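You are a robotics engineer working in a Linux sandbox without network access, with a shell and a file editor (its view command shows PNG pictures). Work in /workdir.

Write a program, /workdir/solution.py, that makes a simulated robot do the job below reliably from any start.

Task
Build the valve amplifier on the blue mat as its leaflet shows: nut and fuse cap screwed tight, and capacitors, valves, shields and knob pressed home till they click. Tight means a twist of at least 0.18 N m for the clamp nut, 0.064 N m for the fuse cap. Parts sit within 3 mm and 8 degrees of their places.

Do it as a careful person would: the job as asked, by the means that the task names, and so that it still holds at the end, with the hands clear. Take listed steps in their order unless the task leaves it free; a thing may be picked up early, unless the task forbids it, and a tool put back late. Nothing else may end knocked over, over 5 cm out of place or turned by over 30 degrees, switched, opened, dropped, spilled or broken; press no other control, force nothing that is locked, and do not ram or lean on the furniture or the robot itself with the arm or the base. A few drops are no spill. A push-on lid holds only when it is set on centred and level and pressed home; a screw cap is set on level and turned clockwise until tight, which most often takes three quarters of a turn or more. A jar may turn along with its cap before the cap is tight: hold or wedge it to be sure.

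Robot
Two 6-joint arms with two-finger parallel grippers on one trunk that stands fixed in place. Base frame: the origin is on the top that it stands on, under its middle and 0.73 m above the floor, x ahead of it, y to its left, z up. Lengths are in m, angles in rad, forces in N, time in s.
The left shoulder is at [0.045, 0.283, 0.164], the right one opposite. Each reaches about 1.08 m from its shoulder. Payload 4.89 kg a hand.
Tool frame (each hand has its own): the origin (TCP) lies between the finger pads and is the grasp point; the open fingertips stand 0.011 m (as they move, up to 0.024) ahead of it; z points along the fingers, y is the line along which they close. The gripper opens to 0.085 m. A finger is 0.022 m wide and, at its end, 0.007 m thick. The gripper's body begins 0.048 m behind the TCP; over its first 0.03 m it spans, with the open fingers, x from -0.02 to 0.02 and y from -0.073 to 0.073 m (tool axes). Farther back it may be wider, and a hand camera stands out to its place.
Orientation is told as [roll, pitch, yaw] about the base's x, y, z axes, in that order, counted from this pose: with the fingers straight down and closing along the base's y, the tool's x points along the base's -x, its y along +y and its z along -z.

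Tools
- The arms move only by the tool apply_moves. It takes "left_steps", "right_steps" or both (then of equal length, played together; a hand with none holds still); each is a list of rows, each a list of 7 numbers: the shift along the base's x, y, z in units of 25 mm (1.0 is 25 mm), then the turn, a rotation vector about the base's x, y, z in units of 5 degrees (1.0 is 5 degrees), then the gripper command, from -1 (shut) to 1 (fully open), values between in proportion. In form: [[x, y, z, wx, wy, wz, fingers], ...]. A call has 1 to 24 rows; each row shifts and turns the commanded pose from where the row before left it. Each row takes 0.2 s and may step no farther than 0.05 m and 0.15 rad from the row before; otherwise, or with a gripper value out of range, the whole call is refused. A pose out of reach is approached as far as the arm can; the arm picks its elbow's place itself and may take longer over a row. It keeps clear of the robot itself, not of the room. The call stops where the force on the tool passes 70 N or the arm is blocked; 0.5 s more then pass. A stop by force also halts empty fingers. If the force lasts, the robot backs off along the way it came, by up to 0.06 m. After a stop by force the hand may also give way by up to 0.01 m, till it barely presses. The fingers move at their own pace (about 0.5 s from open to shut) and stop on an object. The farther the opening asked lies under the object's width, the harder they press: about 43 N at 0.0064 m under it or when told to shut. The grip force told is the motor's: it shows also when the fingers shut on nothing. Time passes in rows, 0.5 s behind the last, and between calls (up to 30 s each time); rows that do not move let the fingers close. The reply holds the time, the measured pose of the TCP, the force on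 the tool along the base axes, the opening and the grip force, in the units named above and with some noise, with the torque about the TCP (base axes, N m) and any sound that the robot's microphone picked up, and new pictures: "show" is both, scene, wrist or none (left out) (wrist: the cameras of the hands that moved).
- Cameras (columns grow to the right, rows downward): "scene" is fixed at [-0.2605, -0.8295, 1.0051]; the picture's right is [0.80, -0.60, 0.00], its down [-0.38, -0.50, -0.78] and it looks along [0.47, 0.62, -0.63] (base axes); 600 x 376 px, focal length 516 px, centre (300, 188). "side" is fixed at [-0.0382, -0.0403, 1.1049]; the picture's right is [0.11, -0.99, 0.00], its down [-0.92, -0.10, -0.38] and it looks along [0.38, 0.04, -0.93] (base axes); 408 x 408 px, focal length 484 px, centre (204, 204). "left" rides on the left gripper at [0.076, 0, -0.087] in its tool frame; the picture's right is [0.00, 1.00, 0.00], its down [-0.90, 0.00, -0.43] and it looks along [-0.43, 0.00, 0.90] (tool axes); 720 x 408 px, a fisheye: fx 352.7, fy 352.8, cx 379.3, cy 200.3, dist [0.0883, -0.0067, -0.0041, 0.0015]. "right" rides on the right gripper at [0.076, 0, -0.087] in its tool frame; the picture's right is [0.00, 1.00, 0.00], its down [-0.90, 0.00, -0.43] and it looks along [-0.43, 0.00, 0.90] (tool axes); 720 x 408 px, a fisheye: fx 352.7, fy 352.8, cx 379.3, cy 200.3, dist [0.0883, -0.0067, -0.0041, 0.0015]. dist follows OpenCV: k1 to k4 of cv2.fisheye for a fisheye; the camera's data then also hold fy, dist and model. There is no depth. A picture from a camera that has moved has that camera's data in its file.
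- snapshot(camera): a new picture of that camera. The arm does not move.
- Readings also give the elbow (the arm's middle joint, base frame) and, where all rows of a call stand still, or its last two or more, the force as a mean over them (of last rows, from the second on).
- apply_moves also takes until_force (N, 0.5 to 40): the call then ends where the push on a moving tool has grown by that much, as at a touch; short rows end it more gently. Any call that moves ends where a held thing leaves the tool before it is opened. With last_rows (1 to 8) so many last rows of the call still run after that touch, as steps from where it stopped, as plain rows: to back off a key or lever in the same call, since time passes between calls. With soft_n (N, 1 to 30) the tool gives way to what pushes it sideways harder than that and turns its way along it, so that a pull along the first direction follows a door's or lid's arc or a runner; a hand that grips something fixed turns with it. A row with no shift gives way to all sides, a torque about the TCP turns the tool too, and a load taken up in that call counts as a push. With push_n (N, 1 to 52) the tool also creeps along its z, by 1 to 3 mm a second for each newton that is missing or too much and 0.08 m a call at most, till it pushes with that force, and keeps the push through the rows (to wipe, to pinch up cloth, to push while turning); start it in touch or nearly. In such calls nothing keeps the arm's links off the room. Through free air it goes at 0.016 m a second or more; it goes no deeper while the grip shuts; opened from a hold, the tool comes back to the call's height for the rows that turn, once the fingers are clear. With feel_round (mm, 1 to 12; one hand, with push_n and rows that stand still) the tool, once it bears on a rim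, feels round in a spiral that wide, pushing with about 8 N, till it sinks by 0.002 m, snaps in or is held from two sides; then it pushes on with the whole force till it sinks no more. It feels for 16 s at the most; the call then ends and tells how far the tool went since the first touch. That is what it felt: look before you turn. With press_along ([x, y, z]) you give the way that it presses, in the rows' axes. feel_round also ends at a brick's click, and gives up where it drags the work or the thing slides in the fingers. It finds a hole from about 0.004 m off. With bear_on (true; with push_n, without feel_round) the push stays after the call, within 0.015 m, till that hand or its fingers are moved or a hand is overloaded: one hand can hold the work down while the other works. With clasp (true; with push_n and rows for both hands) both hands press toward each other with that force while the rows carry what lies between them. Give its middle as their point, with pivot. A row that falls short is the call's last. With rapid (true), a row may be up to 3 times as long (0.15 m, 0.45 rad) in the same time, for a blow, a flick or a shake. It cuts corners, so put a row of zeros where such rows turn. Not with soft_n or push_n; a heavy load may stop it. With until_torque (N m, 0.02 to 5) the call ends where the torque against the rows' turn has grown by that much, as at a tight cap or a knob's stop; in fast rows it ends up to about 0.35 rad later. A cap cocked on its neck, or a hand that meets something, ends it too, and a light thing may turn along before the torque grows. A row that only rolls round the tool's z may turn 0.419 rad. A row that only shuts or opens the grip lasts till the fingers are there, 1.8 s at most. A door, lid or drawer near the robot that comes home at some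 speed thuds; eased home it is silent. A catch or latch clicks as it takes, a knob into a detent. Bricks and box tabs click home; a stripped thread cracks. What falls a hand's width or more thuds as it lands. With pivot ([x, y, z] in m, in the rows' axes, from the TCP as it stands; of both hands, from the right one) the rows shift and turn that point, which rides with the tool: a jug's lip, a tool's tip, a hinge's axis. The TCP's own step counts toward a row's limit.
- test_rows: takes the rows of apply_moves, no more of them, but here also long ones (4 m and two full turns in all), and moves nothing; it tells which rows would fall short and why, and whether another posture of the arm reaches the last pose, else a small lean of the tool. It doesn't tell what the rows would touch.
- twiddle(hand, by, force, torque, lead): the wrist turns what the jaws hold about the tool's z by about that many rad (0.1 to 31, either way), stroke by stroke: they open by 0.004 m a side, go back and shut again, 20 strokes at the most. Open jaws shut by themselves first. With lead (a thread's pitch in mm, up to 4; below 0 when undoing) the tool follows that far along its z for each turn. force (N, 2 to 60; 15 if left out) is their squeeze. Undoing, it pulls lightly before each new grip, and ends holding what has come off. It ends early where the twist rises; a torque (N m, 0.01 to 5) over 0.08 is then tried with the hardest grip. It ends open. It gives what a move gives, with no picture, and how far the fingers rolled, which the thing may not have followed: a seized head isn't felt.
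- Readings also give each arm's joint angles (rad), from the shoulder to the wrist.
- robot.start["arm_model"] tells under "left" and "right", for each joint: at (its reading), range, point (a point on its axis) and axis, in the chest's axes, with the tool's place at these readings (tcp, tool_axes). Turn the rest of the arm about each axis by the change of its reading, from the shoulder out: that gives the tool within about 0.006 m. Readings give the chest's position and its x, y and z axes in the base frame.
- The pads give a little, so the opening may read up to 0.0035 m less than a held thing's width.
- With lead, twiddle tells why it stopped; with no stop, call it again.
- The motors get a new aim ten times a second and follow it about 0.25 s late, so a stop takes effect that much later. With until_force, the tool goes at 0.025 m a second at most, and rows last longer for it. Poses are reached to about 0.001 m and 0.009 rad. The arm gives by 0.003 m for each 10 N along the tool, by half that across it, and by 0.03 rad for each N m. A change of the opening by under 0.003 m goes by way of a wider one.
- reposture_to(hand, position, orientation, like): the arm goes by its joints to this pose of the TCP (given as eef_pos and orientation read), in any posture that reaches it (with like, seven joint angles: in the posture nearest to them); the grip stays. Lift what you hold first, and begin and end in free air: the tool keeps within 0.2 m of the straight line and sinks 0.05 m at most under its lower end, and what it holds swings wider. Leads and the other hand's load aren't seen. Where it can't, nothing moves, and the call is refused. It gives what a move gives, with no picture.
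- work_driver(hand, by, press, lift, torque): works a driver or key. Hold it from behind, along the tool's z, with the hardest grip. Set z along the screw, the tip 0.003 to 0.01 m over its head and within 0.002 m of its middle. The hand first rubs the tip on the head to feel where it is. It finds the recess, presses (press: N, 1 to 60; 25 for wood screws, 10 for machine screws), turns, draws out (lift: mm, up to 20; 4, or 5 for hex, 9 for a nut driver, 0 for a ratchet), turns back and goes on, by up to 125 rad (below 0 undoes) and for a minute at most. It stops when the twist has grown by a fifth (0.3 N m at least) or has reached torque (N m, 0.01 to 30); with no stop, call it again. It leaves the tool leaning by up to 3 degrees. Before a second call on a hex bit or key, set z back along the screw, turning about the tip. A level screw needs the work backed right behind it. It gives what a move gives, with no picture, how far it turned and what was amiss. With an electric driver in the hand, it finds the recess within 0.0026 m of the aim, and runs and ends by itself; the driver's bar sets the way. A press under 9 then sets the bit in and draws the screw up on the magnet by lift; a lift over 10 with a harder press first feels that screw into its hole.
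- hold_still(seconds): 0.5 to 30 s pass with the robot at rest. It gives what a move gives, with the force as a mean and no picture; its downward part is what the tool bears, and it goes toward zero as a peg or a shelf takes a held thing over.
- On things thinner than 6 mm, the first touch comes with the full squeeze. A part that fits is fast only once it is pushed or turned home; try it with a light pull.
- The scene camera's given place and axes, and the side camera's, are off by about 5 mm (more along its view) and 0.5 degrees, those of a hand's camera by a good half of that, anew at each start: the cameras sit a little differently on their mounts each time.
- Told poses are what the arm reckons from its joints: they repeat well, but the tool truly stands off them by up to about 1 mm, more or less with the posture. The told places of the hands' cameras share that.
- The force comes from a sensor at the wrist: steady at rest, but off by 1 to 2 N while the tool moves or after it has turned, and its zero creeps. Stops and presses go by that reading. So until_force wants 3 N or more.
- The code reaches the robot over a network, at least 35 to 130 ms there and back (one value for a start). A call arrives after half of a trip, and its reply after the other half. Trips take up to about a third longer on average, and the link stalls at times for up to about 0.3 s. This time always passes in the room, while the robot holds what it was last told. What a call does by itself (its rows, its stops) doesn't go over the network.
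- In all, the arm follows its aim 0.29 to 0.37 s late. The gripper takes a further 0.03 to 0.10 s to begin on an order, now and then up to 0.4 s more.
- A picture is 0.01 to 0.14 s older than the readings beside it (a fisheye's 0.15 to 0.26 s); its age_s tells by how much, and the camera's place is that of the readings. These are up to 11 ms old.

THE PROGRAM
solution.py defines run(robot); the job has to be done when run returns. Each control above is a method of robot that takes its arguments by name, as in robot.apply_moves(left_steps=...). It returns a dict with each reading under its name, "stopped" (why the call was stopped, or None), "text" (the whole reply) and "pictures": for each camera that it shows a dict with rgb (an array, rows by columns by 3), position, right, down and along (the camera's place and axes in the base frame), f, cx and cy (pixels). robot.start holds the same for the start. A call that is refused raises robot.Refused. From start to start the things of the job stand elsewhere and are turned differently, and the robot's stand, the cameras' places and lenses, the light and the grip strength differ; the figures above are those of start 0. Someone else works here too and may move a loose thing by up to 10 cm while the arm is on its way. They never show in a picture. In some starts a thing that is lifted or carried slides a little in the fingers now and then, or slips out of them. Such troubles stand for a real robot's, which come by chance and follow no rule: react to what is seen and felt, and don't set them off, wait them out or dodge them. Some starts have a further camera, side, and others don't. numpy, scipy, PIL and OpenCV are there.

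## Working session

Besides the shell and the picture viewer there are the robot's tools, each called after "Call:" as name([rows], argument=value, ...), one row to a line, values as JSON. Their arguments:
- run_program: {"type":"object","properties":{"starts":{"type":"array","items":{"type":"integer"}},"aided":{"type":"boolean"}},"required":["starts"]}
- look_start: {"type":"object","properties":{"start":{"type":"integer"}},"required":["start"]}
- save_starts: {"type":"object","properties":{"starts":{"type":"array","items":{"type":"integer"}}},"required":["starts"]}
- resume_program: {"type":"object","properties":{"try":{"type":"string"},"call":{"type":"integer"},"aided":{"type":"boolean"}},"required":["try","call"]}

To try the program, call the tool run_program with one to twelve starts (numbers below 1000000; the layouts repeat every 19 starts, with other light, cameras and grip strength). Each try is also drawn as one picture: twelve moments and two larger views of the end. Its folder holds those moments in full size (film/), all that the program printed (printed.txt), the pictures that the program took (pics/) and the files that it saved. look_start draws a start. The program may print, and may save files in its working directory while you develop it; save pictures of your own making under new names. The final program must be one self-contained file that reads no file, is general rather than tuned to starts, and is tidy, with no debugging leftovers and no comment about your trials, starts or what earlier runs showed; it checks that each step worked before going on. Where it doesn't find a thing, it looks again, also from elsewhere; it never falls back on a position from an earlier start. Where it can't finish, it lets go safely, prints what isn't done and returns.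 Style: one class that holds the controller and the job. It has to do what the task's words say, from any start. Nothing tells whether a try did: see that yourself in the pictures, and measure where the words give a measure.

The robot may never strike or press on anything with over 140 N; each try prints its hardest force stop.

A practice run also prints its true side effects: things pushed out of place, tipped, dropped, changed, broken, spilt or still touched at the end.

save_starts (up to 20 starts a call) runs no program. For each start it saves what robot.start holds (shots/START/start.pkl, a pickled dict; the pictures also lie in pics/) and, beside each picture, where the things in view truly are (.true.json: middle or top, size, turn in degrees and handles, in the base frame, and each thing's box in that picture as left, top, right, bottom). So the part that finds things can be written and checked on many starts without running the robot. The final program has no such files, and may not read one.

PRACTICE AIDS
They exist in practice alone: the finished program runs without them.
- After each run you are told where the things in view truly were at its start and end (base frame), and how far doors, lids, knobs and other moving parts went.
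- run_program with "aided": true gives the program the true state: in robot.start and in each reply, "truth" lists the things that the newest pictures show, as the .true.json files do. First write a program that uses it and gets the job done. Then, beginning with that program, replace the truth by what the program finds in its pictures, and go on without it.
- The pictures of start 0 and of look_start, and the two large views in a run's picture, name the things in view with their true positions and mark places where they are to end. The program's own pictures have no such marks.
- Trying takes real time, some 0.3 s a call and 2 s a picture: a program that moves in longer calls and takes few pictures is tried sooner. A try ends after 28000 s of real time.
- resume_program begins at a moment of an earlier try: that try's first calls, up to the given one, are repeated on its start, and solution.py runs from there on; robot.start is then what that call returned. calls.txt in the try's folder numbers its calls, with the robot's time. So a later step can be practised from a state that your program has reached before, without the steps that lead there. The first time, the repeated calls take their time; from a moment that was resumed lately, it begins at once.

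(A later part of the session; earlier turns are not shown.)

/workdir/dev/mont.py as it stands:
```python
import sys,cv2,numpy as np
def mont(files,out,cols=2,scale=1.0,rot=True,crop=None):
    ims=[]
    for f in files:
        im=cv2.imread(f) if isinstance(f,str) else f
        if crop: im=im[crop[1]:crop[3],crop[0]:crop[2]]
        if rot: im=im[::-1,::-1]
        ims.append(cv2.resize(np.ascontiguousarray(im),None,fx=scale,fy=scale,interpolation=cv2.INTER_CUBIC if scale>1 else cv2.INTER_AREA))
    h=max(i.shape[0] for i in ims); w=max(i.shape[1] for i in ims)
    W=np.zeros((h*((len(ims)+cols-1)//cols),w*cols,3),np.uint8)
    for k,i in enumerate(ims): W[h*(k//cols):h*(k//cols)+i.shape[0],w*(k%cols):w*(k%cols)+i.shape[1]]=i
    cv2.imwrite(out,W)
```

```bash
cd /workdir; cat dev/src/30_class.py
```

```text
class AmplifierBuilder:
    """The controller of both arms, and the job."""

    def __init__(self, robot):
        self.robot = robot
        self.reading = dict(robot.start)
        self.asked = {hand: FULL_OPENING for hand in HANDS}
        self.aimed = {hand: self.pose(hand) for hand in HANDS}
        self.parked = {hand: None for hand in HANDS}
        self.mount = {hand: np.zeros(len(CAMERA_LEEWAY)) for hand in HANDS}
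        self.white = {hand: np.zeros(3) for hand in HANDS}
        self.held = {hand: None for hand in HANDS}
        self.heard = ""
        self.parts = []
        self.fuse_in_rack = True
        self.mat = self.chassis = self.rack = self.clutter = None
        self.seats = [Record(kind=KINDS[name], fixture=(name, x, y, home), fastening=fastening,
                             rim=(rim - home) * MM, done=False, misfits=0)
                      for name, fixture, fastening, rim, home in STEPS
                      for at, x, y, _ in FIXTURES if at == fixture]

    # ------------------------------------------------------------------ the arms and the room

    def pose(self, hand):
        return np.array([*self.reading[hand + "_eef_pos"], *self.reading[hand + "_orientation"]])

    def opening(self, hand):
        return self.reading[hand + "_gripper_width"]

    def arm_base(self, hand):
        return np.add(self.robot.start["arm_model"][hand]["point"][0], self.robot.start["chest position"])

    def posture(self, hand, poses):
        """The arm's links as capsules, its wrist's roll, and whether its joints allow each pose."""
        model = self.robot.start["arm_model"][hand]
        upper, fore, shoulder_out, wrist_out, wrist_link, tool_length = 0.425, 0.392, 0.138, 0.127, 0.1, 0.242
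        base, axes = self.arm_base(hand), tool_axes(poses)
        along = axes[:, :, 2]
        wrist = poses[:, :3] - tool_length * along
        d = wrist - base
        distance = np.maximum(np.hypot(d[:, 0], d[:, 1]), wrist_out)
        azimuth = np.arctan2(d[:, 1], d[:, 0]) - INWARD[hand] * np.arcsin(wrist_out / distance)
        out, across = heading(azimuth), heading(azimuth + np.pi / 2)
        inward = INWARD[hand] * across
        link = unit(np.cross(along, across))
        end = wrist - wrist_link * link - wrist_out * inward
        reach, rise = ((end - base) * out).sum(1), end[:, 2] - base[2]
        bend = np.arccos(np.clip((reach ** 2 + rise ** 2 - upper ** 2 - fore ** 2) / (2 * upper * fore), -1, 1))
        lean = np.arctan2(reach, rise) - np.arctan2(fore * np.sin(bend), upper + fore * np.cos(bend))
        roll = np.arctan2(-(axes[:, :, 1] * link).sum(1), -(axes[:, :, 0] * link).sum(1))
        allowed = (distance > wrist_out + 0.04) & (bend > 0.4) & (np.abs((along * across).sum(1)) < 0.93)
        for angle, joint in ((lean, 1), (bend, 3), (roll, 6)):
            allowed &= (angle > model["range"][joint][0] + 0.08) & (angle < model["range"][joint][1] - 0.08)
        elbow = base + upper * (np.sin(lean)[:, None] * out + np.cos(lean)[:, None] * UP)
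        hub = np.broadcast_to(base, elbow.shape)
        links = [(hub - 0.16 * UP, hub + 0.02 * UP, 0.07),
                 (hub, hub + 0.158 * inward, 0.063),
                 (hub + shoulder_out * inward, elbow + shoulder_out * inward, 0.053),
                 (elbow + 0.02 * inward, elbow + 0.15 * inward, 0.062),
                 (elbow, end, 0.045),
                 (end - 0.015 * inward, end + wrist_out * inward, 0.043),
                 (wrist - 0.12 * link, wrist, 0.043),
                 (wrist - 0.02 * along, wrist + 0.06 * along, 0.043)]
        return Record(links=links, roll=roll, allowed=allowed)

    def room_gap(self, points):
        """Distance from the walls and from the leaflets that lean behind the mats."""
        if self.mat is None:
            return np.ones(points.shape[:-1])
        x, y, z = np.moveaxis((points - self.mat.foot) @ self.mat.axes, -1, 0)
        leaflet = np.maximum((LEAFLET_FOOT + LEAFLET_SLOPE * z - x) / np.hypot(1, LEAFLET_SLOPE), z - LEAFLET_TOP)
        return np.minimum.reduce([LEFT_WALL - y, FAR_WALL - x, leaflet])

    def body_clearance(self, hand, poses, spheres, idle_pose=None):
        """For each pose, the least gap of arm and hand from the room and from the robot itself."""
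        poses = np.atleast_2d(poses)
        posture = self.posture(hand, poses)
        points = [placed(poses, spheres)]
        radii = [spheres[:, 3]]
        for a, b, radius in posture.links[:1:-1]:
            count = int(np.linalg.norm(b[0] - a[0]) / 0.05) + 2
            points.append(np.linspace(a, b, count, axis=1))
            radii.append(np.full(count, radius))
        near_hand = sum(len(r) for r in radii[:3])
        points, radii = np.concatenate(points, 1), np.concatenate(radii)
        idle_pose = self.pose(OTHER[hand]) if idle_pose is None else idle_pose
        gaps = [self.room_gap(points), mast_gap(points)]
        gaps += [capsule_gap(points, *link) for link in self.posture(OTHER[hand], idle_pose[None]).links]
        gaps.append(capsule_gap(points, idle_pose[:3] - 0.04 * tool_axes(idle_pose)[:, 2],
                                idle_pose[:3] - 0.11 * tool_axes(idle_pose)[:, 2], 0.1))
        gap = np.minimum.reduce(gaps)
        for a, b, radius in posture.links[:5]:
            own = capsule_gap(points[:, :near_hand], a[:, None], b[:, None], radius)
            gap[:, :near_hand] = np.minimum(gap[:, :near_hand], own)
        gap[:, len(spheres):] = np.minimum(gap[:, len(spheres):], points[:, len(spheres):, 2] - LOOSE_TOP)
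        return np.where(posture.allowed, (gap - radii).min(1), -1.0)

    def things_gap(self, points, but=None):
        """Distance from the chassis with all that is on it, from the rack, and from every loose part but one."""
        gap = np.full(points.shape[:-1], 0.1)
        if self.chassis is None:
            return gap
        for box in (slab(self.rack, RACK_HALF, RACK_TOP), slab(self.chassis, CHASSIS_HALF, PLATE_TOP)):
            gap = np.minimum(gap, box_gap(points, *box))
        low, high = points.reshape(-1, 3).min(0) - 0.1, points.reshape(-1, 3).max(0) + 0.1
        for part in self.parts + [mounted(self.chassis, fixture) for fixture in self.chassis.fixtures]:
            if part is not but and (low < middle_of(part)).all() and (middle_of(part) < high).all():
                gap = np.minimum(gap, part_gap(points, part))
        return gap

    def hand_clearance(self, poses, spheres, but=None, floor=-1.0):
        """For each pose, the least gap of the hand from the things on the bench and from a floor."""
        poses = np.atleast_2d(poses)
        points = placed(poses, spheres)
        return (np.minimum(self.things_gap(points, but), points[..., 2] - floor) - spheres[:, 3]).min(1)

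    def loaded_spheres(self, hand):
        """The hand as it is now, with what it holds."""
        spheres = hand_spheres(self.opening(hand))
        more = part_spheres(self.held[hand]) if self.held[hand] else hand_spheres(self.asked[hand])
        return np.concatenate([spheres, more])

    # ------------------------------------------------------------------ moving

    def note(self, reply):
        """Keeps a reply's readings and sounds; tells why the call was stopped, if it was."""
        self.reading.update(reply)
        self.heard += str(reply.get("heard") or "")
        return reply["stopped"]

    def rows(self, hand, poses):
        """The rows that lead through these poses, the first of which is where the hand stands."""
        turns = Rotation.from_euler("xyz", poses[:, 3:])
        grip = np.full(len(poses) - 1, np.clip(2 * self.asked[hand] / FULL_OPENING - 1, -1, 1))
        return np.column_stack([np.diff(poses[:, :3], axis=0) / 0.025,
                                (turns[1:] * turns[:-1].inv()).as_rotvec(degrees=True) / 5, grip]).tolist()

    def follow(self, hand, poses, **options):
        rows = self.rows(hand, poses)
        self.parked[hand] = None
        for first in range(0, len(rows), 24):
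            stopped = self.note(self.robot.apply_moves(**{hand + "_steps": rows[first:first + 24]}, **options))
            if stopped:
                break
        self.aimed[hand] = self.pose(hand) if stopped or "push_n" in options else poses[-1]
        return stopped

    def glide(self, hand, goal, step=0.03, **options):
        """Moves in a straight line; tells why it was stopped, if it was."""
        start = self.aimed[hand]
        goal = np.append(goal[:5], start[5] + wrap(goal[5] - start[5]))
        return None if np.abs(goal - start).max() < 1e-5 else self.follow(hand, between(start, goal, step), **options)

    def stay(self, hand, rows=1, **options):
        return self.follow(hand, np.tile(self.aimed[hand], (rows + 1, 1)), **options)

    def set_opening(self, hand, opening):
        self.asked[hand] = opening
        self.stay(hand)

    def route(self, hand, goal):
        """A clear way to a pose, above all loose things; None if there is none."""
        start, spheres = self.aimed[hand], self.loaded_spheres(hand)
        hubs = [None] + [(x, -INWARD[hand] * y) for x, y in ((0.33, 0.1), (0.3, -0.05), (0.42, 0.27))]
        for hub, height, turns in itertools.product(hubs, (None, 0.0, 0.22, 0.3, 0.4), (0, 1, -1)):
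            turn = wrap(goal[5] - start[5]) + 2 * np.pi * turns
            if abs(turn) > 2 * np.pi + 1:
                continue
            end = np.append(goal[:5], start[5] + turn)
            stops = [start, end]
            if height is not None:
                top = max(height, start[2], end[2])
                stops[1:1] = [shifted(pose, (top - pose[2]) * UP) for pose in stops]
            if hub is not None:
                half = len(stops) // 2
                level = (stops[half - 1][2] + stops[half][2]) / 2
                stops[half:half] = [np.array([*hub, level, *pose[3:]]) for pose in (start, end)]
            legs = [between(a, b) for a, b in zip(stops, stops[1:]) if np.abs(b - a).max() > 1e-6]
            poses = np.concatenate(legs or [between(start, end)])
            posture = self.posture(hand, poses)
            if not posture.allowed[1:].all() or np.abs(np.diff(posture.roll)).max() > 1:
                continue
            fine = np.concatenate([poses[:1], (poses[1:] + poses[:-1]) / 2, poses[1:]])
            gaps = (self.body_clearance(hand, fine, spheres), self.hand_clearance(fine, spheres, floor=LOOSE_TOP))
            if all(gap.min() > min(0.02, gap[0] - 0.002, gap[-1] - 0.002) for gap in gaps):
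                return poses
        return None

    def travel(self, hand, goal):
        """Goes to a pose by a clear way; tells whether it got there."""
        poses = self.route(hand, goal)
        if poses is None or self.follow(hand, poses):
            return False
        return np.linalg.norm(self.pose(hand)[:3] - goal[:3]) < 0.01

    def park_pose(self, hand, swing):
        """High over the bench, the upper arm upright and swung inward by this angle."""
        azimuth = INWARD[hand] * swing
        across = azimuth + INWARD[hand] * np.pi / 2
        place = self.arm_base(hand) + 0.38 * heading(azimuth) + 0.127 * heading(across) + 0.48 * UP
        return np.array([*place, 0.0, 0.0, across])

    def park(self, hand, swing=0.0):
        if self.parked[hand] != swing and self.travel(hand, self.park_pose(hand, swing)):
            self.parked[hand] = swing
        return self.parked[hand] == swing

    def make_room(self, hand, swing=0.0):
        """Parks the other arm, so that this one can work."""
        return self.park(OTHER[hand], swing) or (self.park(hand) and self.park(OTHER[hand], swing))

    # ------------------------------------------------------------------ looking

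    def snap(self, hand):
        """A new picture of a hand's camera, once the arm is at rest."""
        self.note(self.robot.hold_still(seconds=0.7))
        picture = self.robot.snapshot(camera=hand)["pictures"][hand]
        view = Record(hand=hand, pose=self.pose(hand), opening=self.opening(hand), rgb=picture["rgb"],
                      idle_pose=self.pose(OTHER[hand]),
                      told_place=np.array(picture["position"]),
                      told_axes=np.column_stack([picture["right"], picture["down"], picture["along"]]),
                      told_focal=np.array([picture["f"], picture["fy"]]), told_dist=np.array(picture["dist"]),
                      told_centre=np.array([picture["cx"], picture["cy"]]))
        self.prepare(view)
        return view

    def prepare(self, view):
        view.sway, view.white = np.zeros(6), self.white[view.hand]
        self.aim(view)
        develop(view)
        self.shade(view)

    def aim(self, view):
        """Corrects a view's camera by what is known of how it sits on its mount."""
        mount = self.mount[view.hand]
        view.place = view.told_place + view.told_axes @ (mount[:3] + view.sway[:3])
        view.axes = view.told_axes @ Rotation.from_rotvec(mount[3:6] + view.sway[3:]).as_matrix()
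        view.centre = view.told_centre + mount[6:8]
        view.focal = view.told_focal * (1 + mount[8])
        view.dist = view.told_dist + [mount[9], 0, 0, 0]

    def shade(self, view):
        """Works out how far a view's camera sees before the robot or the chassis is in the way."""
        rows, columns = view.rgb.shape[:2]
        ways = rays(view, np.stack(np.meshgrid(np.arange(0, columns + 1, 4), np.arange(0, rows + 1, 4)), -1))
        axes, half, tip = tool_axes(view.pose), view.opening / 2, fingertip(view.opening)
        boxes = [MAST_PLATE]
        for side in (-1, 1):
            boxes += [(view.pose[:3] + axes @ [0, side * (half + 0.006), tip - 0.02], axes, [0.011, 0.006, 0.02]),
                      (view.pose[:3] + axes @ [0, side * (half + 0.018), tip - 0.07], axes, [0.02, 0.02, 0.035])]
        if self.chassis is not None:
            boxes.append(slab(self.chassis, CHASSIS_HALF - 0.002, PLATE_TOP - 0.002))
        capsules = [MAST_POLE, (0.01 * UP, 0.05 * UP, 0.048)]
        for hand, pose in ((view.hand, view.pose), (OTHER[view.hand], view.idle_pose)):
            capsules += [(a[0], b[0], radius) for a, b, radius in self.posture(hand, pose[None]).links[:3]]
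        ranges = [box_range(view.place, ways, *box) for box in boxes]
        ranges += [capsule_range(view.place, ways, *capsule) for capsule in capsules]
        view.depth = cv2.erode(np.minimum.reduce(ranges).astype(np.float32), np.ones((2, 2)))

    def look_at(self, hand, target, yaw, distance, leeway=0.8):
        """A list with one picture of a place from about this direction; empty if the hand cannot get there."""
        options = itertools.product(np.linspace(-leeway, leeway, 9), (0.0, -0.25, -0.5, 0.2), (1.0, 1.2, 1.45))
        options = sorted(options, key=lambda o: abs(o[0]) + 1.5 * abs(o[1]) + 3 * o[2])
        poses = np.array([pose_with(CAMERA_PLACE + distance * farther * CAMERA_ALONG, target, yaw + turn, pitch)
                          for turn, pitch, farther in options])
        if not self.held[hand]:
            self.asked[hand] = FULL_OPENING
        spheres = self.loaded_spheres(hand)
        clear = self.body_clearance(hand, poses, spheres) > 0.02
        clear &= self.hand_clearance(poses, spheres, floor=LOOSE_TOP - 0.01) > 0.012
        for pose in poses[clear][:4]:
            if self.travel(hand, pose):
                return [self.snap(hand)]
        return []
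```

```bash
cd /workdir; cat dev/src/40_find.py
```

```text
    def fit(self, views, things, leeways, reaches=(4, 3, 2, 1.2, 1.2), calibrate=()):
        """Moves things until their outlines lie on the pictures' edges, and gives the moved copies.

        A thing's leeway is the likely error of its place and turn, as six numbers or as a matrix
        whose columns are the ways it may move. Reaches are in mm, one for each round.
        The cameras of the hands in calibrate are adjusted along with the things: how each sits
        on its mount, and how far the arm swayed from its told pose in each view.
        """
        bases = [np.diag(leeway) if np.ndim(leeway) == 1 else leeway for leeway in leeways]
        first, size = 6 * len(things), len(CAMERA_LEEWAY)
        mounts = {hand: first + size * k + np.arange(size) for k, hand in enumerate(calibrate)}
        sways = first + size * len(calibrate) + np.arange(6 * len(views) * bool(calibrate)).reshape(-1, 6)
        gone = np.concatenate([np.zeros(first)] + [self.mount[hand] / CAMERA_LEEWAY for hand in calibrate]
                              + [view.sway / SWAY_LEEWAY for view in views[:len(sways)]])
        for reach in reaches:
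            matches = []
            for (n, view), (k, thing) in itertools.product(enumerate(views), enumerate(things)):
                match = edge_offsets(view, thing, reach * MM)
                rows = np.zeros((len(match.points), len(gone)))
                turning = np.cross(match.points - thing.foot, match.slopes)
                rows[:, 6 * k:6 * k + 6] = np.hstack([match.slopes, turning]) @ bases[k]
                if view.hand in calibrate:
                    slopes = camera_slopes(view, match)
                    rows[:, mounts[view.hand]] = slopes * CAMERA_LEEWAY
                    rows[:, sways[n]] = slopes[:, :6] * SWAY_LEEWAY
                matches.append((rows, match.offsets, match.worth, match.span))
            rows, offsets, worth, span = (np.concatenate(column) for column in zip(*matches))
            step = np.zeros(len(gone))
            for tolerance in (0.6, 0.4, 0.3, 0.3):
                weighted = rows.T * worth / (1 + ((offsets - rows @ step) / (tolerance * span)) ** 2) ** 2
                step = np.linalg.solve(weighted @ rows + np.eye(len(gone)), weighted @ offsets - gone)
            gone += step
            changes = [basis @ part for basis, part in zip(bases, step[:first].reshape(-1, 6))]
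            things = [moved(thing, change[:3], Rotation.from_rotvec(change[3:]).as_matrix())
                      for thing, change in zip(things, changes)]
            for hand in calibrate:
                self.mount[hand] = gone[mounts[hand]] * CAMERA_LEEWAY
            for view, columns in zip(views, sways):
                view.sway = gone[columns] * SWAY_LEEWAY
            for view in views:
                self.aim(view)
        return things

    def paint_map(self, views, points, paint):
        """How much each point looks like this paint, over the views that show it."""
        total, count = np.zeros(points.shape[:-1]), np.full(points.shape[:-1], 0.2)
        for view in views:
            pixels, shown = in_sight(view, points)
            total += shown * likeness(view, pixels, PAINTS[paint])
            count += shown
        return total / count

    def match_flat(self, views, height, paint, pattern, yaws):
        """Where a level pattern of one paint lies best: its middle and its axes."""
        cell = 0.004
        places = level_grid((-0.3, -0.7), (0.9, 0.8), cell, height)
        found = self.paint_map(views, places, paint).astype(np.float32)
        offsets = level_grid((-0.32, -0.32), (0.321, 0.321), cell, 0.0)
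        best = None
        for yaw in yaws:
            x, y, _ = np.moveaxis(np.abs(offsets @ yawed(yaw)), -1, 0)
            merit = cv2.filter2D(found, -1, pattern(x, y).astype(np.float32), borderType=cv2.BORDER_CONSTANT)
            if best is None or merit.max() > best[0]:
                best = merit.max(), places.reshape(-1, 3)[merit.argmax()] * [1, 1, 0], yawed(yaw)
        return best[1:]

    def balance_white(self, views):
        """Takes the bare bench beside the mat as each camera's measure of colour and lightness."""
        places = level_grid((0.0, -0.3), (0.5, 0.5), 0.01, 0.0)
        if self.mat is not None:
            x, y, _ = np.moveaxis((places - self.mat.foot) @ self.mat.axes, -1, 0)
            places = places[(x < -MAT_HALF[0]) | (y > MAT_HALF[1])]
        for hand in {view.hand for view in views}:
            tints = []
            for view in views:
                if view.hand == hand:
                    pixels, shown = in_sight(view, places)
                    tints.append(sample(view.tint, pixels)[shown])
            tints = np.concatenate(tints)
            warmth = tints[:, 0]
            self.white[hand][:] = np.median(tints[np.abs(warmth - np.percentile(warmth, 75)) < 0.1], axis=0)

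    def find_mat(self, views):
        def pattern(x, y):
            beyond = np.maximum(x - MAT_HALF[0], y - MAT_HALF[1])
            return np.clip(-beyond / 0.002, -1, 1) * (np.abs(beyond) < 0.03)

        foot, axes = self.match_flat(views, MAT_TOP, "mat", pattern, np.radians(np.arange(-20, 21, 2)))
        mat = Record(foot=foot, axes=axes, edges=[rectangle_outline(-MAT_HALF, MAT_HALF, MAT_TOP, 0.012)], fixtures=[])
        mat, = self.fit(views, [mat], [FLAT_LEEWAY], (8, 5, 3))
        self.mat = mat if outline_score(views, mat) > LIKELY else None
        return self.mat is not None

    def find_chassis(self, views):
        """Finds the chassis by its wooden cheeks, and tells its front from its back by its fixtures."""
        def pattern(x, y):
            beyond = np.maximum(np.abs(x - 0.135) - 0.006, y - CHASSIS_HALF[1])
            return np.clip(0.5 - beyond / 0.004, 0, 1) - 0.25 * (beyond < 0.02)

        foot, axes = self.match_flat(views, MAT_TOP + CHEEK_TOP, "wood", pattern, np.radians(np.arange(0, 180, 2)))
        cheek = np.array([PLATE_HALF[0], -CHASSIS_HALF[1]])
        points, tangents = rectangle_outline(-PLATE_HALF, PLATE_HALF, PLATE_TOP)
        lengthwise = tangents[:, 1] == 0
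        edges = [rectangle_outline(cheek, CHASSIS_HALF, CHEEK_TOP), rectangle_outline(-CHASSIS_HALF, -cheek, CHEEK_TOP),
                 (points[lengthwise], tangents[lengthwise])]
        fixtures = FIXTURES + [seat.fixture for seat in self.seats if seat.done]
        return self.either_way(views, Record(foot=foot + MAT_TOP * UP, axes=axes, edges=edges, fixtures=fixtures))

    def find_rack(self, views):
        def pattern(x, y):
            beyond = np.maximum(x - RACK_HALF[0], y - RACK_HALF[1])
            return np.clip(-beyond / 0.002, -1, 1) * (beyond < 0.02)

        foot, axes = self.match_flat(views, MAT_TOP + RACK_TOP, "white", pattern, np.radians(np.arange(0, 180, 2)))
        edges = [rectangle_outline(-RACK_HALF, RACK_HALF, RACK_TOP)]
        edges += [circle_outline([x * MM, 0, RACK_TOP], radius * MM) for x, radius in RACK_HOLES]
        return self.either_way(views, Record(foot=foot + MAT_TOP * UP, axes=axes, edges=edges, fixtures=[]))

    def either_way(self, views, flat):
        """Fits a flat thing as it is and turned end for end, and gives the better."""
        guesses = self.fit(views, [flat, moved(flat, 0.0, yawed(np.pi))], [FLAT_LEEWAY] * 2, (8, 6, 4, 2))
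        return max(guesses, key=lambda guess: outline_score(views, guess))

    def on_ground(self, places):
        """These places, set down on what lies there: the bench, a mat, the rack or the chassis."""
        places = np.array(places, float)
        x, y, _ = np.moveaxis((places - self.mat.foot) @ self.mat.axes, -1, 0)
        height = MAT_TOP * ((np.abs(x) < MAT_HALF[0]) & (y < MAT_HALF[1]))
        for thing, half, top in ((self.rack, RACK_HALF, RACK_TOP), (self.chassis, CHASSIS_HALF, PLATE_TOP)):
            over = (np.abs((places - thing.foot) @ thing.axes)[..., :2] < half).all(-1)
            height = np.where(over, thing.foot[2] + top, height)
        places[..., 2] = height
        return places

    def busyness(self, views, places):
        """How much it looks as though some small thing stood at each of these places."""
        points = places + 0.008 * UP
        total, weight = np.zeros(points.shape[:-1]), np.full(points.shape[:-1], 2.5)
        for view in views:
            pixels, shown = in_sight(view, points)
            share = shown / np.linalg.norm(points - view.place, axis=-1) ** 3
            total += share * sample(view.busy, pixels)
            weight += share
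        return total / weight

    def settle(self, views, part, reaches=(4, 3, 2, 1.2)):
        """A copy of a resting part, fitted to the pictures, with its score.

        It is taken to stand or lie level, unless it fits clearly better when it may lean.
        """
        def fitted(guess, sink, tip):
            guess, = self.fit(views, [guess], [np.array([0.005, 0.005, sink, tip, tip, 0.2])], reaches)
            guess.score = resemblance(views, guess.kind, guess.foot[None], guess.axis[None])[0]
            return guess

        level = fitted(part, 0.0003, 0.001)
        if len(views) < 2 or level.score < LIKELY / 2:
            return level
        free = fitted(level, 0.002, 0.15)
        return free if free.score > level.score + 0.04 else level

    def search(self, views, kind, places, axes, count):
        """The likeliest poses of a part that rests over one of these places along one of these axes."""
        feet = resting_foot(kind, places[:, None], axes).reshape(-1, 3)
        axes = np.tile(axes, (len(places), 1))
        for stride, keep in ((7, 1500), (1, 300)):
            merit = [resemblance(views, kind, feet[k:k + 2000], axes[k:k + 2000], "broad", stride)
                     for k in range(0, len(feet) + 1, 2000)]
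            best = np.argsort(-np.concatenate(merit))[:keep]
            feet, axes = feet[best], axes[best]
        found = []
        while len(feet) and len(found) < count:
            found.append(self.settle(views, Record(kind=kind, foot=feet[0], axis=axes[0])))
            apart = (np.linalg.norm(feet - feet[0], axis=1) > 0.008) | (axes @ axes[0] < 0.8)
            feet, axes = feet[apart], axes[apart]
        return found

    def is_vacant(self, part):
        """Whether nothing that is known takes up a part's room."""
        known = self.parts + [mounted(self.chassis, fixture) for fixture in self.chassis.fixtures]
        inside = box_gap(part_spheres(part)[:, :3], *slab(self.chassis, CHASSIS_HALF, PLATE_TOP)).min() < -0.01
        return not inside and not any(overlap(part, other) for other in known)

    def wanted(self, kind):
        """How many parts of this kind should be lying about."""
        return (sum(seat.kind is kind and not seat.done for seat in self.seats)
                - sum(hold is not None and hold.kind is kind for hold in self.held.values()))

    def missing(self, kind):
        return self.wanted(kind) - sum(part.kind is kind for part in self.parts)

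    def candidates(self, views, places, kinds, tilts):
        """Poses of parts of these kinds that the pictures suggest among these places, the best first."""
        places = places[self.things_gap(places + 0.008 * UP) > 0.004] if len(places) else places
        found = [part for kind in kinds for part in self.search(views, kind, places, leaning(tilts), 5)]
        return sorted(found, key=lambda part: -part.score)

    def busy_places(self, views, low, high):
        places = self.on_ground(level_grid(low, high, 0.003, 0.0)).reshape(-1, 3)
        places = places[self.room_gap(places) > -0.01]
        busyness = self.busyness(views, places)
        return places[busyness > 0.16], busyness[busyness > 0.16]

    def racked_fuse(self):
        foot = self.rack.foot + self.rack.axes @ [RACK_HOLES[0][0] * MM, 0.0, RACK_FLOOR]
        return Record(kind=KINDS["fuse"], foot=foot, axis=UP, score=SURE, racked=True)

    def take_stock(self, views):
        """Finds all loose parts anew: first those that stand, then those that lie, lean or stand on their heads."""
        places, busyness = self.busy_places(views, self.mat.foot + [NEAR_EDGE, -LEFT_WALL, 0],
                                            self.mat.foot + [FAR_WALL, LEFT_WALL, 0])
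        self.parts = [self.racked_fuse()] if self.fuse_in_rack else []
        doubtful = []
        for tilts in ([0], [90, 180], [25, 45, 65], []):
            kinds = [kind for kind in KINDS.values() if self.missing(kind) > 0]
            doubtful += self.candidates(views, places, kinds, tilts) if tilts else []
            for part in sorted(doubtful, key=lambda part: -part.score):
                if part.score > (SURE if tilts else LIKELY) and self.missing(part.kind) > 0 and self.is_vacant(part):
                    self.parts.append(part)
        strange = (busyness > 0.3) & (self.things_gap(places + 0.008 * UP) > 0.012)
        self.clutter = KDTree(np.vstack([places[strange] + 0.012 * UP, -UP]))

    def survey(self, turn=0.0, calibrate=()):
        """Looks over the whole bench with both hands; tells whether the chassis was found."""
        views = []
        for hand, sights in SURVEY.items():
            self.make_room(hand)
            for x, y, yaw in sights:
                views += self.look_at(hand, self.mat.foot + self.mat.axes @ [x, y, 0.0], yaw + turn, 0.34)
        self.balance_white(views)
        self.chassis = None
        for view in views:
            self.shade(view)
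        self.rack, self.chassis = self.find_rack(views), self.find_chassis(views)
        for hand in calibrate:
            self.make_room(hand)
            for yaw in np.array([1.6, 0.0, -1.6]) + 1.6 * (hand == "right"):
                views += self.look_at(hand, self.chassis.foot + PLATE_TOP * UP, yaw + turn, 0.21)
        for view in views:
            self.shade(view)
        corners = self.chassis.foot + (np.array([[1, 1], [1, -1], [-1, 1], [-1, -1]]) * CHASSIS_HALF) @ self.chassis.axes.T[:2]
        level = np.abs((corners - self.mat.foot) @ self.mat.axes)[:, :2] < MAT_HALF + 0.02
        self.chassis, self.mat, self.rack = self.fit(
            views, [self.chassis, self.mat, self.rack], [FLAT_LEEWAY if level.all() else TIPPED_LEEWAY] + [FLAT_LEEWAY] * 2,
            (7, 5, 4, 3, 2, 1.5, 1.2), calibrate)
        self.take_stock(views)
        return outline_score(views, self.chassis) > SURE

    def find_bench(self):
        """Finds the blue mat, then everything on and around it, and calibrates the hands' cameras."""
        views = []
        for hand in HANDS:
            self.glide(hand, shifted(self.aimed[hand], [-0.02, 0.0, 0.08]))
        for swing in (0.0, 0.3, -0.2):
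            views += [self.snap(hand) for hand in HANDS if self.park(hand, swing)]
            self.balance_white(views)
            if self.find_mat(views):
                return any(self.survey(turn, HANDS) for turn in (0.0, 0.6))
        return False

    def locate(self, views, part):
        """Fits a part to close pictures, and notes what has newly turned up around it; None if it is gone."""
        self.parts = [other for other in self.parts if other is not part]
        if hasattr(part, "racked"):
            self.rack, = self.fit(views[-1:], [self.rack], [NEAR_LEEWAY])
            self.parts.append(self.racked_fuse())
            return self.parts[-1]
        middle = middle_of(part)
        places = self.on_ground(level_grid(middle - 0.015, middle + 0.016, 0.003, 0.0)).reshape(-1, 3)
        guesses = [self.settle(views, part)] + self.search(views, part.kind, places, leaning([0, 90, 180]), 3)
        best = max(guesses, key=lambda guess: guess.score + 0.02 * (guess.axis @ part.axis))
        best = self.settle(views[-1:], best, (2, 1.2))
        if best.score < LIKELY:
            return None
        self.parts.append(best)
        places, _ = self.busy_places(views[-1:], middle - 0.08, middle + 0.08)
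        kinds = [kind for kind in KINDS.values() if self.wanted(kind) > 0 and kind.name != "fuse"]
        for other in self.candidates(views, places, kinds, [0]):
            if other.score > SURE + 0.05 and self.is_vacant(other):
                self.parts.append(other)
        return best

    def check_chassis(self, view):
        """Fits the chassis to a close picture; tells whether it is still about where it was."""
        chassis, = self.fit([view], [self.chassis], [NEAR_LEEWAY])
        if outline_score([view], chassis) < LIKELY:
            return False
        self.chassis = chassis
        return True

    def check_hold(self, view):
        """Follows the held part if the picture shows that it has slid in the fingers."""
        part, axes = carried(self.held[view.hand], view.pose), tool_axes(view.pose)
        pad = view.pose[:3] + 0.012 * axes[:, 2]
        slides = np.array(list(itertools.product(np.arange(-8, 9, 2) * MM, np.arange(-12, 17, 2) * MM,
                                                 np.arange(-0.4, 0.41, 0.08))))
        turns = Rotation.from_rotvec(slides[:, 2:] * axes[:, 1])
        feet, leans = pad + turns.apply(part.foot - pad) + slides[:, :2] @ axes.T[::2], turns.apply(part.axis)
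        best = resemblance([view], part.kind, feet, leans, "broad").argmax()
        leeway = np.zeros((6, 6))
        leeway[:3, :3], leeway[3:, 3] = axes * [0.003, 0.0005, 0.003], 0.1 * axes[:, 1]
        slid, = self.fit([view], [Record(kind=part.kind, foot=feet[best], axis=leans[best])], [leeway], (2, 1.5, 1, 1))
        firm, = self.fit([view], [part], [leeway * [0.03, 1, 0.03, 0.02, 0, 0]], (1.5, 1, 1))
        scores = resemblance([view], part.kind, np.array([firm.foot, slid.foot]), np.array([firm.axis, slid.axis]))
        if scores[1] > max(scores[0] + 0.06, LIKELY):
            self.held[view.hand] = gripped(slid, view.pose)
        return scores, gripped(firm, view.pose), gripped(slid, view.pose)
```

```bash
cd /workdir; cat dev/src/50_handle.py dev/src/60_job.py; cat dev/t1.py dev/data.py
```

```text
    # ------------------------------------------------------------------ taking and setting down

    def plan(self, hand, hold, target, margin, but=None, rise=0.0, worst=9.0):
        """The least risky way for a hand to have a part at a target's pose, with the fingers this much wider.

        It comes from a hover pose above all loose things, by way of a standoff back along the tool.
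        Gives None if no way is less risky than the worst.
        """
        kind, lying = hold.kind, abs(target.axis[2]) < 0.96
        yaws = np.arctan2(target.axis[1], target.axis[0]) + np.arange(0, 2 * np.pi, np.pi if lying else np.pi / 18)
        poses = np.array([pose_holding(hold, target.foot, target.axis, yaw) for yaw in yaws])
        opening = 2 * kind.radius + margin
        spheres, load = hand_spheres(opening), part_spheres(hold)
        ground = part_spheres(target)[:, 2].min()
        poses = poses[(tool_axes(poses)[:, 2, 2] < -0.3) & (lowest(poses, hand_spheres(2 * kind.radius)) > ground + 0.0005)]
        if not len(poses):
            return None
        back = max(fingertip(opening) - load[:, 2].min() + 0.04, rise)
        standoffs = poses - np.pad(back * tool_axes(poses)[:, :, 2], ((0, 0), (0, 3)))
        hovers = standoffs.copy()
        hovers[:, 2] += np.maximum(LOOSE_TOP + 0.015 - lowest(standoffs, np.concatenate([spheres, load])), 0)
        ways = np.concatenate([np.linspace(poses, standoffs, 6, axis=1), np.linspace(hovers, standoffs, 3, False, axis=1)], 1)
        room = self.hand_clearance(ways.reshape(-1, 6), spheres, but).reshape(len(ways), -1).min(1)
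        clutter = (self.clutter.query(placed(poses, spheres))[0] - spheres[:, 3]).min(1)
        risks = (0.004 / np.clip(room, 1e-5, 0.016) + 0.6 * np.clip(1 - clutter / 0.015, 0, 1)
                 + 0.02 * self.posture(hand, poses).roll ** 2)
        options = np.flatnonzero((room > 0.0012) & (risks + 0.1 < worst))
        best = None
        for swing in SWINGS if len(options) else ():
            gaps = self.body_clearance(hand, ways[options].reshape(-1, 6), np.concatenate([spheres, load]),
                                       self.park_pose(OTHER[hand], swing)).reshape(len(options), -1).min(1)
            totals = risks[options] + np.where(gaps > 0.006, (0.008 / np.clip(gaps, 1e-5, 0.025)) ** 2, 99) + 0.2 * abs(swing)
            k = options[totals.argmin()]
            if totals.min() < worst:
                worst = totals.min()
                best = Record(hand=hand, hold=hold, pose=poses[k], standoff=standoffs[k], hover=hovers[k],
                              opening=opening, swing=swing, risk=worst)
            if worst < risks[options].min() + 0.2:
                break
        return best

    def plan_grasp(self, part):
        """The best hand, hold and way to take a part; None if there is none."""
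        best, least = None, 9.0
        for hold in holds_for(part):
            for hand, (margin, tightness) in itertools.product(HANDS, ((0.014, 0.0), (0.006, 0.5))):
                cost = hold.cost + tightness + 0.1 * (self.parked[hand] is not None)
                plan = self.plan(hand, hold, part, margin, part, worst=least - cost) if cost + 0.35 < least else None
                if plan:
                    best, least = plan, plan.risk + cost
        return best

    def approach(self, plan):
        """Brings a hand to a plan's standoff; tells whether it got there."""
        if not (self.make_room(plan.hand, plan.swing) and self.travel(plan.hand, plan.hover)):
            return False
        if self.glide(plan.hand, plan.standoff, 0.005, until_force=5):
            self.glide(plan.hand, plan.hover)
            return False
        return True

    def withdraw(self, plan):
        """Draws a hand back along the tool, and lifts it above the loose things."""
        self.glide(plan.hand, shifted(self.aimed[plan.hand], (plan.standoff - plan.pose)[:3]), 0.012)
        self.glide(plan.hand, shifted(self.aimed[plan.hand], (plan.hover - plan.standoff)[:3]))

    def still_holds(self, hand):
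        """Whether the fingers are as far apart as the held part is wide; forgets a part that is gone."""
        if self.held[hand] and self.opening(hand) < min(self.held[hand].kind.radius, 0.005):
            self.held[hand] = None
        return self.held[hand] is not None

    def pick_up(self, part):
        """Looks closely at a part and lifts it; gives the plan by which it did, or None."""
        plan = self.plan_grasp(part)
        if plan is None or not self.make_room(plan.hand, plan.swing):
            return None
        hand, roll = plan.hand, self.posture(plan.hand, plan.pose[None]).roll[0]
        views = self.look_at(hand, middle_of(part), plan.pose[5] + np.copysign(1.6, roll), 0.2)
        self.asked[hand] = plan.opening
        if not self.approach(plan):
            return None
        seen = self.locate(views + [self.snap(hand)], part)
        pose = None if seen is None else pose_holding(plan.hold, seen.foot, seen.axis, plan.pose[5])
        if (seen is None or seen.axis @ part.axis < (0.999 if plan.hold.straight else 0.98)
                or self.hand_clearance(np.linspace(pose, shifted(pose, (plan.standoff - plan.pose)[:3]), 6),
                                       hand_spheres(plan.opening), seen).min() < 0.0005):
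            self.glide(hand, plan.hover)
            return None
        self.glide(hand, shifted(pose, (plan.standoff - plan.pose)[:3] + 0.025 * tool_axes(pose)[:, 2]), 0.012)
        if not self.glide(hand, pose, 0.004, until_force=4) or np.linalg.norm((self.pose(hand) - pose)[:3]) < 0.002:
            self.set_opening(hand, 0.0)
            self.fuse_in_rack &= not hasattr(part, "racked")
            self.parts = [other for other in self.parts if other is not seen]
            if abs(self.opening(hand) - 2 * part.kind.radius) < 0.0035:
                self.held[hand] = gripped(seen, self.pose(hand))
            else:
                self.set_opening(hand, max(plan.opening, self.opening(hand) + 0.006))
        self.withdraw(plan)
        return plan if self.still_holds(hand) else None

    def free_places(self, near, radius):
        """Level, empty places in easy reach, the best first."""
        places = self.on_ground(level_grid((0.17, -0.27), (0.5, 0.4), 0.02, 0.0)).reshape(-1, 3)
        ring = self.on_ground(places[:, None] + (radius + 0.01) * heading(np.arange(8) * np.pi / 4))
        room = np.minimum.reduce([self.things_gap(places + 0.01 * UP), self.room_gap(places),
                                  self.clutter.query(places)[0] + 0.015]
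                                 + [np.linalg.norm((places - self.arm_base(hand))[:, :2], axis=1) - 0.2 for hand in HANDS])
        merit = 6 * np.minimum(room - radius, 0.06) - np.linalg.norm(places - near, axis=1)
        usable = (np.ptp(ring[..., 2], axis=1) == 0) & (room > radius + 0.02)
        usable &= ((ring - self.mat.foot) @ self.mat.axes)[..., 1].min(1) > -MAT_HALF[1]
        return places[usable][np.argsort(-merit[usable])]

    def plan_rest(self, hand):
        """A way to stand the held part up on a free place, or else to lay it down there."""
        hold = self.held[hand]
        for axes, radius in ((leaning([0]), hold.kind.radius), (leaning([90], 8), hold.kind.height / 2 + 0.01),
                             (leaning([180]), hold.kind.radius)):
            places = self.free_places(self.pose(hand)[:3], radius)
            for worst, place, axis in itertools.product((0.9, 2.5), places[:90:3], axes):
                target = Record(kind=hold.kind, foot=resting_foot(hold.kind, place, axis), axis=axis)
                plan = self.plan(hand, hold, target, 0.014, worst=worst)
                if plan:
                    return plan, target
        return None, None

    def set_down(self, hand):
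        """Sets the held part down on a free place; gives the part as it rests there, or None."""
        plan, part = self.plan_rest(hand)
        if plan is None or not self.approach(plan):
            return None
        if self.still_holds(hand):
            self.check_hold(self.snap(hand))
            pose = pose_holding(self.held[hand], part.foot, part.axis, plan.pose[5])
            if not self.glide(hand, shifted(pose, 0.006 * UP), 0.004, until_force=4):
                self.glide(hand, shifted(pose, -0.008 * UP), 0.001, until_force=3)
        if self.still_holds(hand):
            self.parts.append(part)
        self.let_go(plan)
        return part if any(part is other for other in self.parts) else None

    def let_go(self, plan):
        self.held[plan.hand] = None
        self.set_opening(plan.hand, plan.opening)
        self.withdraw(plan)

    def fetch(self, part):
        """Takes a part, by way of the bench until it is held straight; gives the hand that has it, or None."""
        for _ in range(4):
            plan = self.pick_up(part)
            if plan is None or plan.hold.straight:
                return plan and plan.hand
            part = self.set_down(plan.hand)
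            if part is None:
                break
        return None

    # ------------------------------------------------------------------ fitting

    def to_go(self, hand, target):
        """How far the held part's foot is above its place."""
        return (carried(self.held[hand], self.pose(hand)).foot - target.foot) @ target.axis

    def feel_in(self, hand, target, push):
        """Feels round for the hole and presses the part in; eases off if the search runs out."""
        before = np.array(self.reading[hand + "_wrist_force"])
        if not self.stay(hand, 2, push_n=push, feel_round=3, press_along=(-target.axis).tolist()):
            self.aimed[hand] = shifted(self.pose(hand), (before - self.reading[hand + "_wrist_force"]) * ARM_GIVE)
            self.glide(hand, self.pose(hand))

    def rest(self, hand, seat, target):
        """Lowers a part onto its place; tells whether it is down."""
        for _ in range(2):
            self.glide(hand, shifted(self.aimed[hand], -(self.to_go(hand, target) + 0.008) * target.axis), 0.0012,
                       until_force=3)
            if self.to_go(hand, target) < 0.004:
                return True
            self.feel_in(hand, target, 7)
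        return self.to_go(hand, target) < 0.004

    def click(self, hand, seat, target):
        """Presses a part home; tells whether it clicked."""
        self.feel_in(hand, target, 14)
        if "snap" not in self.heard and self.to_go(hand, target) < seat.rim - 0.002:
            self.glide(hand, shifted(self.aimed[hand], -0.009 * target.axis), 0.0006, until_force=19)
        return self.heard.rfind("snap") > self.heard.rfind("pop")

    def screw(self, hand, seat, target):
        """Sets a part on its thread and screws it down; tells whether it is down and tight."""
        self.feel_in(hand, target, 6)
        if self.to_go(hand, target) > seat.rim - 0.0015:
            return False
        twist, stops = TWIST[seat.kind.name], 0
        while stops < 3 and self.to_go(hand, target) > -0.0025:
            stopped = self.note(self.robot.twiddle(hand=hand, by=4 * np.pi, torque=twist, lead=THREAD_PITCH))
            self.aimed[hand], self.asked[hand] = self.pose(hand), 2 * seat.kind.radius + 0.01
            if stopped and self.to_go(hand, target) < 0.002 and self.is_tight(hand, twist):
                return True
            stops += bool(stopped)
        self.set_opening(hand, 0.0)
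        return False

    def is_tight(self, hand, twist):
        """Tries what stands between the open fingers with a slow turn; tells whether it bore this twist."""
        opening, start = self.asked[hand], self.aimed[hand]
        self.follow(hand, between(start, start + self.posture(hand, start[None]).roll[0] * np.eye(6)[5]))
        self.set_opening(hand, 0.0)
        start = self.aimed[hand]
        stopped = self.follow(hand, between(start, start - 0.4 * np.eye(6)[5], turn=0.017), until_torque=twist)
        self.set_opening(hand, opening)
        return bool(stopped)

    def mark(self, seat, done):
        seat.done = done
        self.chassis.fixtures = FIXTURES + [other.fixture for other in self.seats if other.done]

    def install(self, hand, seat):
        """Fits the held part to a seat and lets go; where that fails, lifts it off again."""
        target = mounted(self.chassis, seat.fixture)
        stack = [mounted(self.chassis, other) for other in self.chassis.fixtures if other[1:3] == seat.fixture[1:3]]
        top = max(other.foot[2] + other.kind.height for other in stack) - target.foot[2]
        plan = self.plan(hand, self.held[hand], target, 0.01, rise=top + 0.03)
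        if plan is None or not self.approach(plan) or not self.still_holds(hand):
            return
        view = self.snap(hand)
        if not self.check_chassis(view):
            self.survey()
            return
        self.check_hold(view)
        target = mounted(self.chassis, seat.fixture)
        pose = pose_holding(self.held[hand], target.foot, target.axis, plan.pose[5])
        self.heard = ""
        self.glide(hand, shifted(pose, (top + 0.012) * target.axis), 0.01)
        self.glide(hand, shifted(pose, (seat.rim + 0.003) * target.axis), 0.002, until_force=3)
        fitted = self.still_holds(hand) and getattr(self, seat.fastening)(hand, seat, target)
        if fitted and self.still_holds(hand):
            self.let_go(plan)
            self.mark(seat, True)
            self.verify(hand, seat)
        else:
            seat.misfits += 1
            self.withdraw(plan)

    def verify(self, hand, seat):
        pass

    # ------------------------------------------------------------------ the job

    def work_on(self, kind, attempt):
        """One attempt to fit a part of this kind."""
        if self.missing(kind) > 0 or attempt % 3 == 2:
            self.survey(0.6 * ((attempt + 1) % 3 - 1))
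        parts = [part for part in self.parts if part.kind is kind]
        hand = self.fetch(parts[attempt % len(parts)]) if parts else None
        if hand is None:
            return
        for _ in range(3):
            if self.still_holds(hand):
                self.install(hand, min((seat for seat in self.seats if seat.kind is kind and not seat.done),
                                       key=lambda seat: seat.misfits))
        if self.still_holds(hand):
            self.set_down(hand)

    def build(self):
        """Works through the leaflet, always at the first step that is not done."""
        attempts = dict.fromkeys(KINDS, 0)
        while not all(seat.done for seat in self.seats) and not any(self.held.values()):
            kind = next(seat.kind for seat in self.seats if not seat.done)
            if attempts[kind.name] > 6:
                return
            wanted = self.wanted(kind)
            self.work_on(kind, attempts[kind.name])
            attempts[kind.name] += self.wanted(kind) >= wanted

    def run(self):
        if self.find_bench():
            self.build()
        for hand in HANDS:
            self.make_room(hand)
        undone = [seat.kind.name for seat in self.seats if not seat.done]
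        print("Not fitted: " + ", ".join(undone) if undone else "The amplifier is built.")


def run(robot):
    AmplifierBuilder(robot).run()
from data import *
from multiprocessing import Pool
def job(s):
    d,b,vs=calibrated(s,('survey','chassis')) if False else calib2(s); t0=time.time(); b.rack=b.find_rack(vs); b.take_stock(vs); out=f'{s} {time.time()-t0:.0f}s n{len(b.parts)}'
    for p in b.parts:
        t=min((t for t in d['things'] if TRUE.get(t['name'])==p.kind.name),key=lambda t:np.linalg.norm(middle_of(p)-t['centre'])); e=np.linalg.norm(middle_of(p)-t['centre'])*1e3; tl=np.degrees(np.arccos(min(1,p.axis[2])))
        if e>2.5 or tl>2 or t['tilt']>2: out+=f' | {p.kind.name} e{e:.1f} tilt {tl:.0f}/{t["tilt"]} s{p.score:.2f}'
    pickle.dump((d['start'],b.mat,b.rack,b.chassis,b.clutter,[(p.kind.name,p.foot,p.axis) for p in b.parts]),open(f'scene{s}.pkl','wb'))
    return out
def calib2(s):
    d,b,vs=calibrated(s,('survey','chassis')); b.chassis.fixtures=FIXTURES; return d,b,vs
for r in Pool(2).imap(job,STARTS): print(r)
import sys,glob,pickle,time,os; sys.path.insert(0,'/workdir/dev')
from mont import *
from core import *
def load(s):
    f=sorted(glob.glob(f'/workdir/runs/*_start{s}/data.pkl'))[-1]
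    d=pickle.load(open(f,'rb')); d['views']=[Record(**v) for v in d['views']]
    if 'things' in d:
      for v in d['views']:
        for t in getattr(v,'truth',None) or []:
            if t['name'] in ['amplifier chassis','ring transformer','clamp dish','cartridge fuse','clamp nut','fuse cap','can capacitor','small valve','valve shield','large valve','volume knob'] and not any(u['name']==t['name'] and np.linalg.norm(np.subtract(u['centre'],t['centre']))<0.005 for u in d['things']): d['things'].append(t)
    return d
def bgr(rgb,g=0.65): return np.ascontiguousarray((255*(rgb[...,::-1]/255.)**g).astype('uint8'))
STARTS=[20,21,22,23,24,26,27,28,29,31,32,34,36,37,38]
def plane(view,o,u,v,ur,vr,res,grid=None,gamma=0.6):
    a=np.arange(ur[0],ur[1],res); b=np.arange(vr[1],vr[0],-res)
    P=np.array(o)+a[None,:,None]*np.array(u)+b[:,None,None]*np.array(v)
    uv=project(view,P).astype('f4'); im=bgr(cv2.remap(view.rgb,uv[...,0],uv[...,1],cv2.INTER_CUBIC),gamma)
    if grid:
        ov=im.copy(); xs=np.arange(np.ceil(ur[0]/grid),ur[1]/grid)*grid; ys=np.arange(np.ceil(vr[0]/grid),vr[1]/grid)*grid
        for x in xs: i=int(round((x-ur[0])/res)); cv2.line(ov,(i,0),(i,len(b)),(0,255,0),1)
        for y in ys: i=int(round((vr[1]-y)/res)); cv2.line(ov,(0,i),(len(a),i),(0,255,0),1)
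        im=cv2.addWeighted(im,.85,ov,.15,0)
        for x in xs: cv2.putText(im,'%d'%round(x*1000),(int((x-ur[0])/res)+1,len(b)-3),0,.33,(0,255,255))
        for y in ys: cv2.putText(im,'%d'%round(y*1000),(1,int((vr[1]-y)/res)-1),0,.33,(0,255,255))
    return im
np.set_printoptions(precision=2,suppress=True,linewidth=180)
def setup(s):
    d=load(s); b=AmplifierBuilder(Record(start=d['start']))
    for v in d['views']:
        if not hasattr(v,'told_focal'): v.idle_pose=b.park_pose(OTHER[v.hand],0.0); v.told_focal,v.told_centre,v.told_dist=v.focal,v.centre,np.array(v.dist)
        b.prepare(v)
    return d,b,lambda *tags:[v for v in d['views'] if v.tag in tags]
def overlay(v,things,S=3,box=None,g=0.65):
    im=bgr(v.rgb,g); x0=y0=0
    if box is not None:
        c,r=box; x0,y0=int(c[0]-r),int(c[1]-r); im=cv2.warpAffine(im,np.float32([[1,0,-x0],[0,1,-y0]]),(2*r,2*r))
    im=cv2.resize(im,None,fx=S,fy=S,interpolation=cv2.INTER_CUBIC)
    for t in things:
        px,n,l=traced(v,*outline(t,v.place))
        for p in px[l>0.3]: cv2.circle(im,tuple(np.rint(((p-[x0,y0])+.5)*S-.5).astype(int).tolist()),1,(0,255,0),-1)
    return im
TRUE={'ring transformer':'transformer','clamp dish':'dish','clamp nut':'nut','cartridge fuse':'fuse','fuse cap':'fuse cap','can capacitor':'capacitor','small valve':'small valve','valve shield':'shield','large valve':'large valve','volume knob':'knob'}
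def calibrated(s,tags):
    d=load(s); b=AmplifierBuilder(Record(start=d['start'])); b.mount,b.white,b.chassis,b.mat=pickle.load(open('/workdir/dev/cal.pkl','rb'))[s]
    vs=[v for v in d['views'] if v.tag in tags]
    for v in vs:
        if not hasattr(v,'told_focal'): v.idle_pose=b.park_pose(OTHER[v.hand],0.0); v.told_focal,v.told_centre,v.told_dist=v.focal,v.centre,np.array(v.dist)
        b.prepare(v)
    return d,b,vs
def true_part(t): return Record(kind=KINDS[TRUE[t['name']]],foot=np.array([*t['centre'][:2],t['foot_top_z'][0]]),axis=UP)
```

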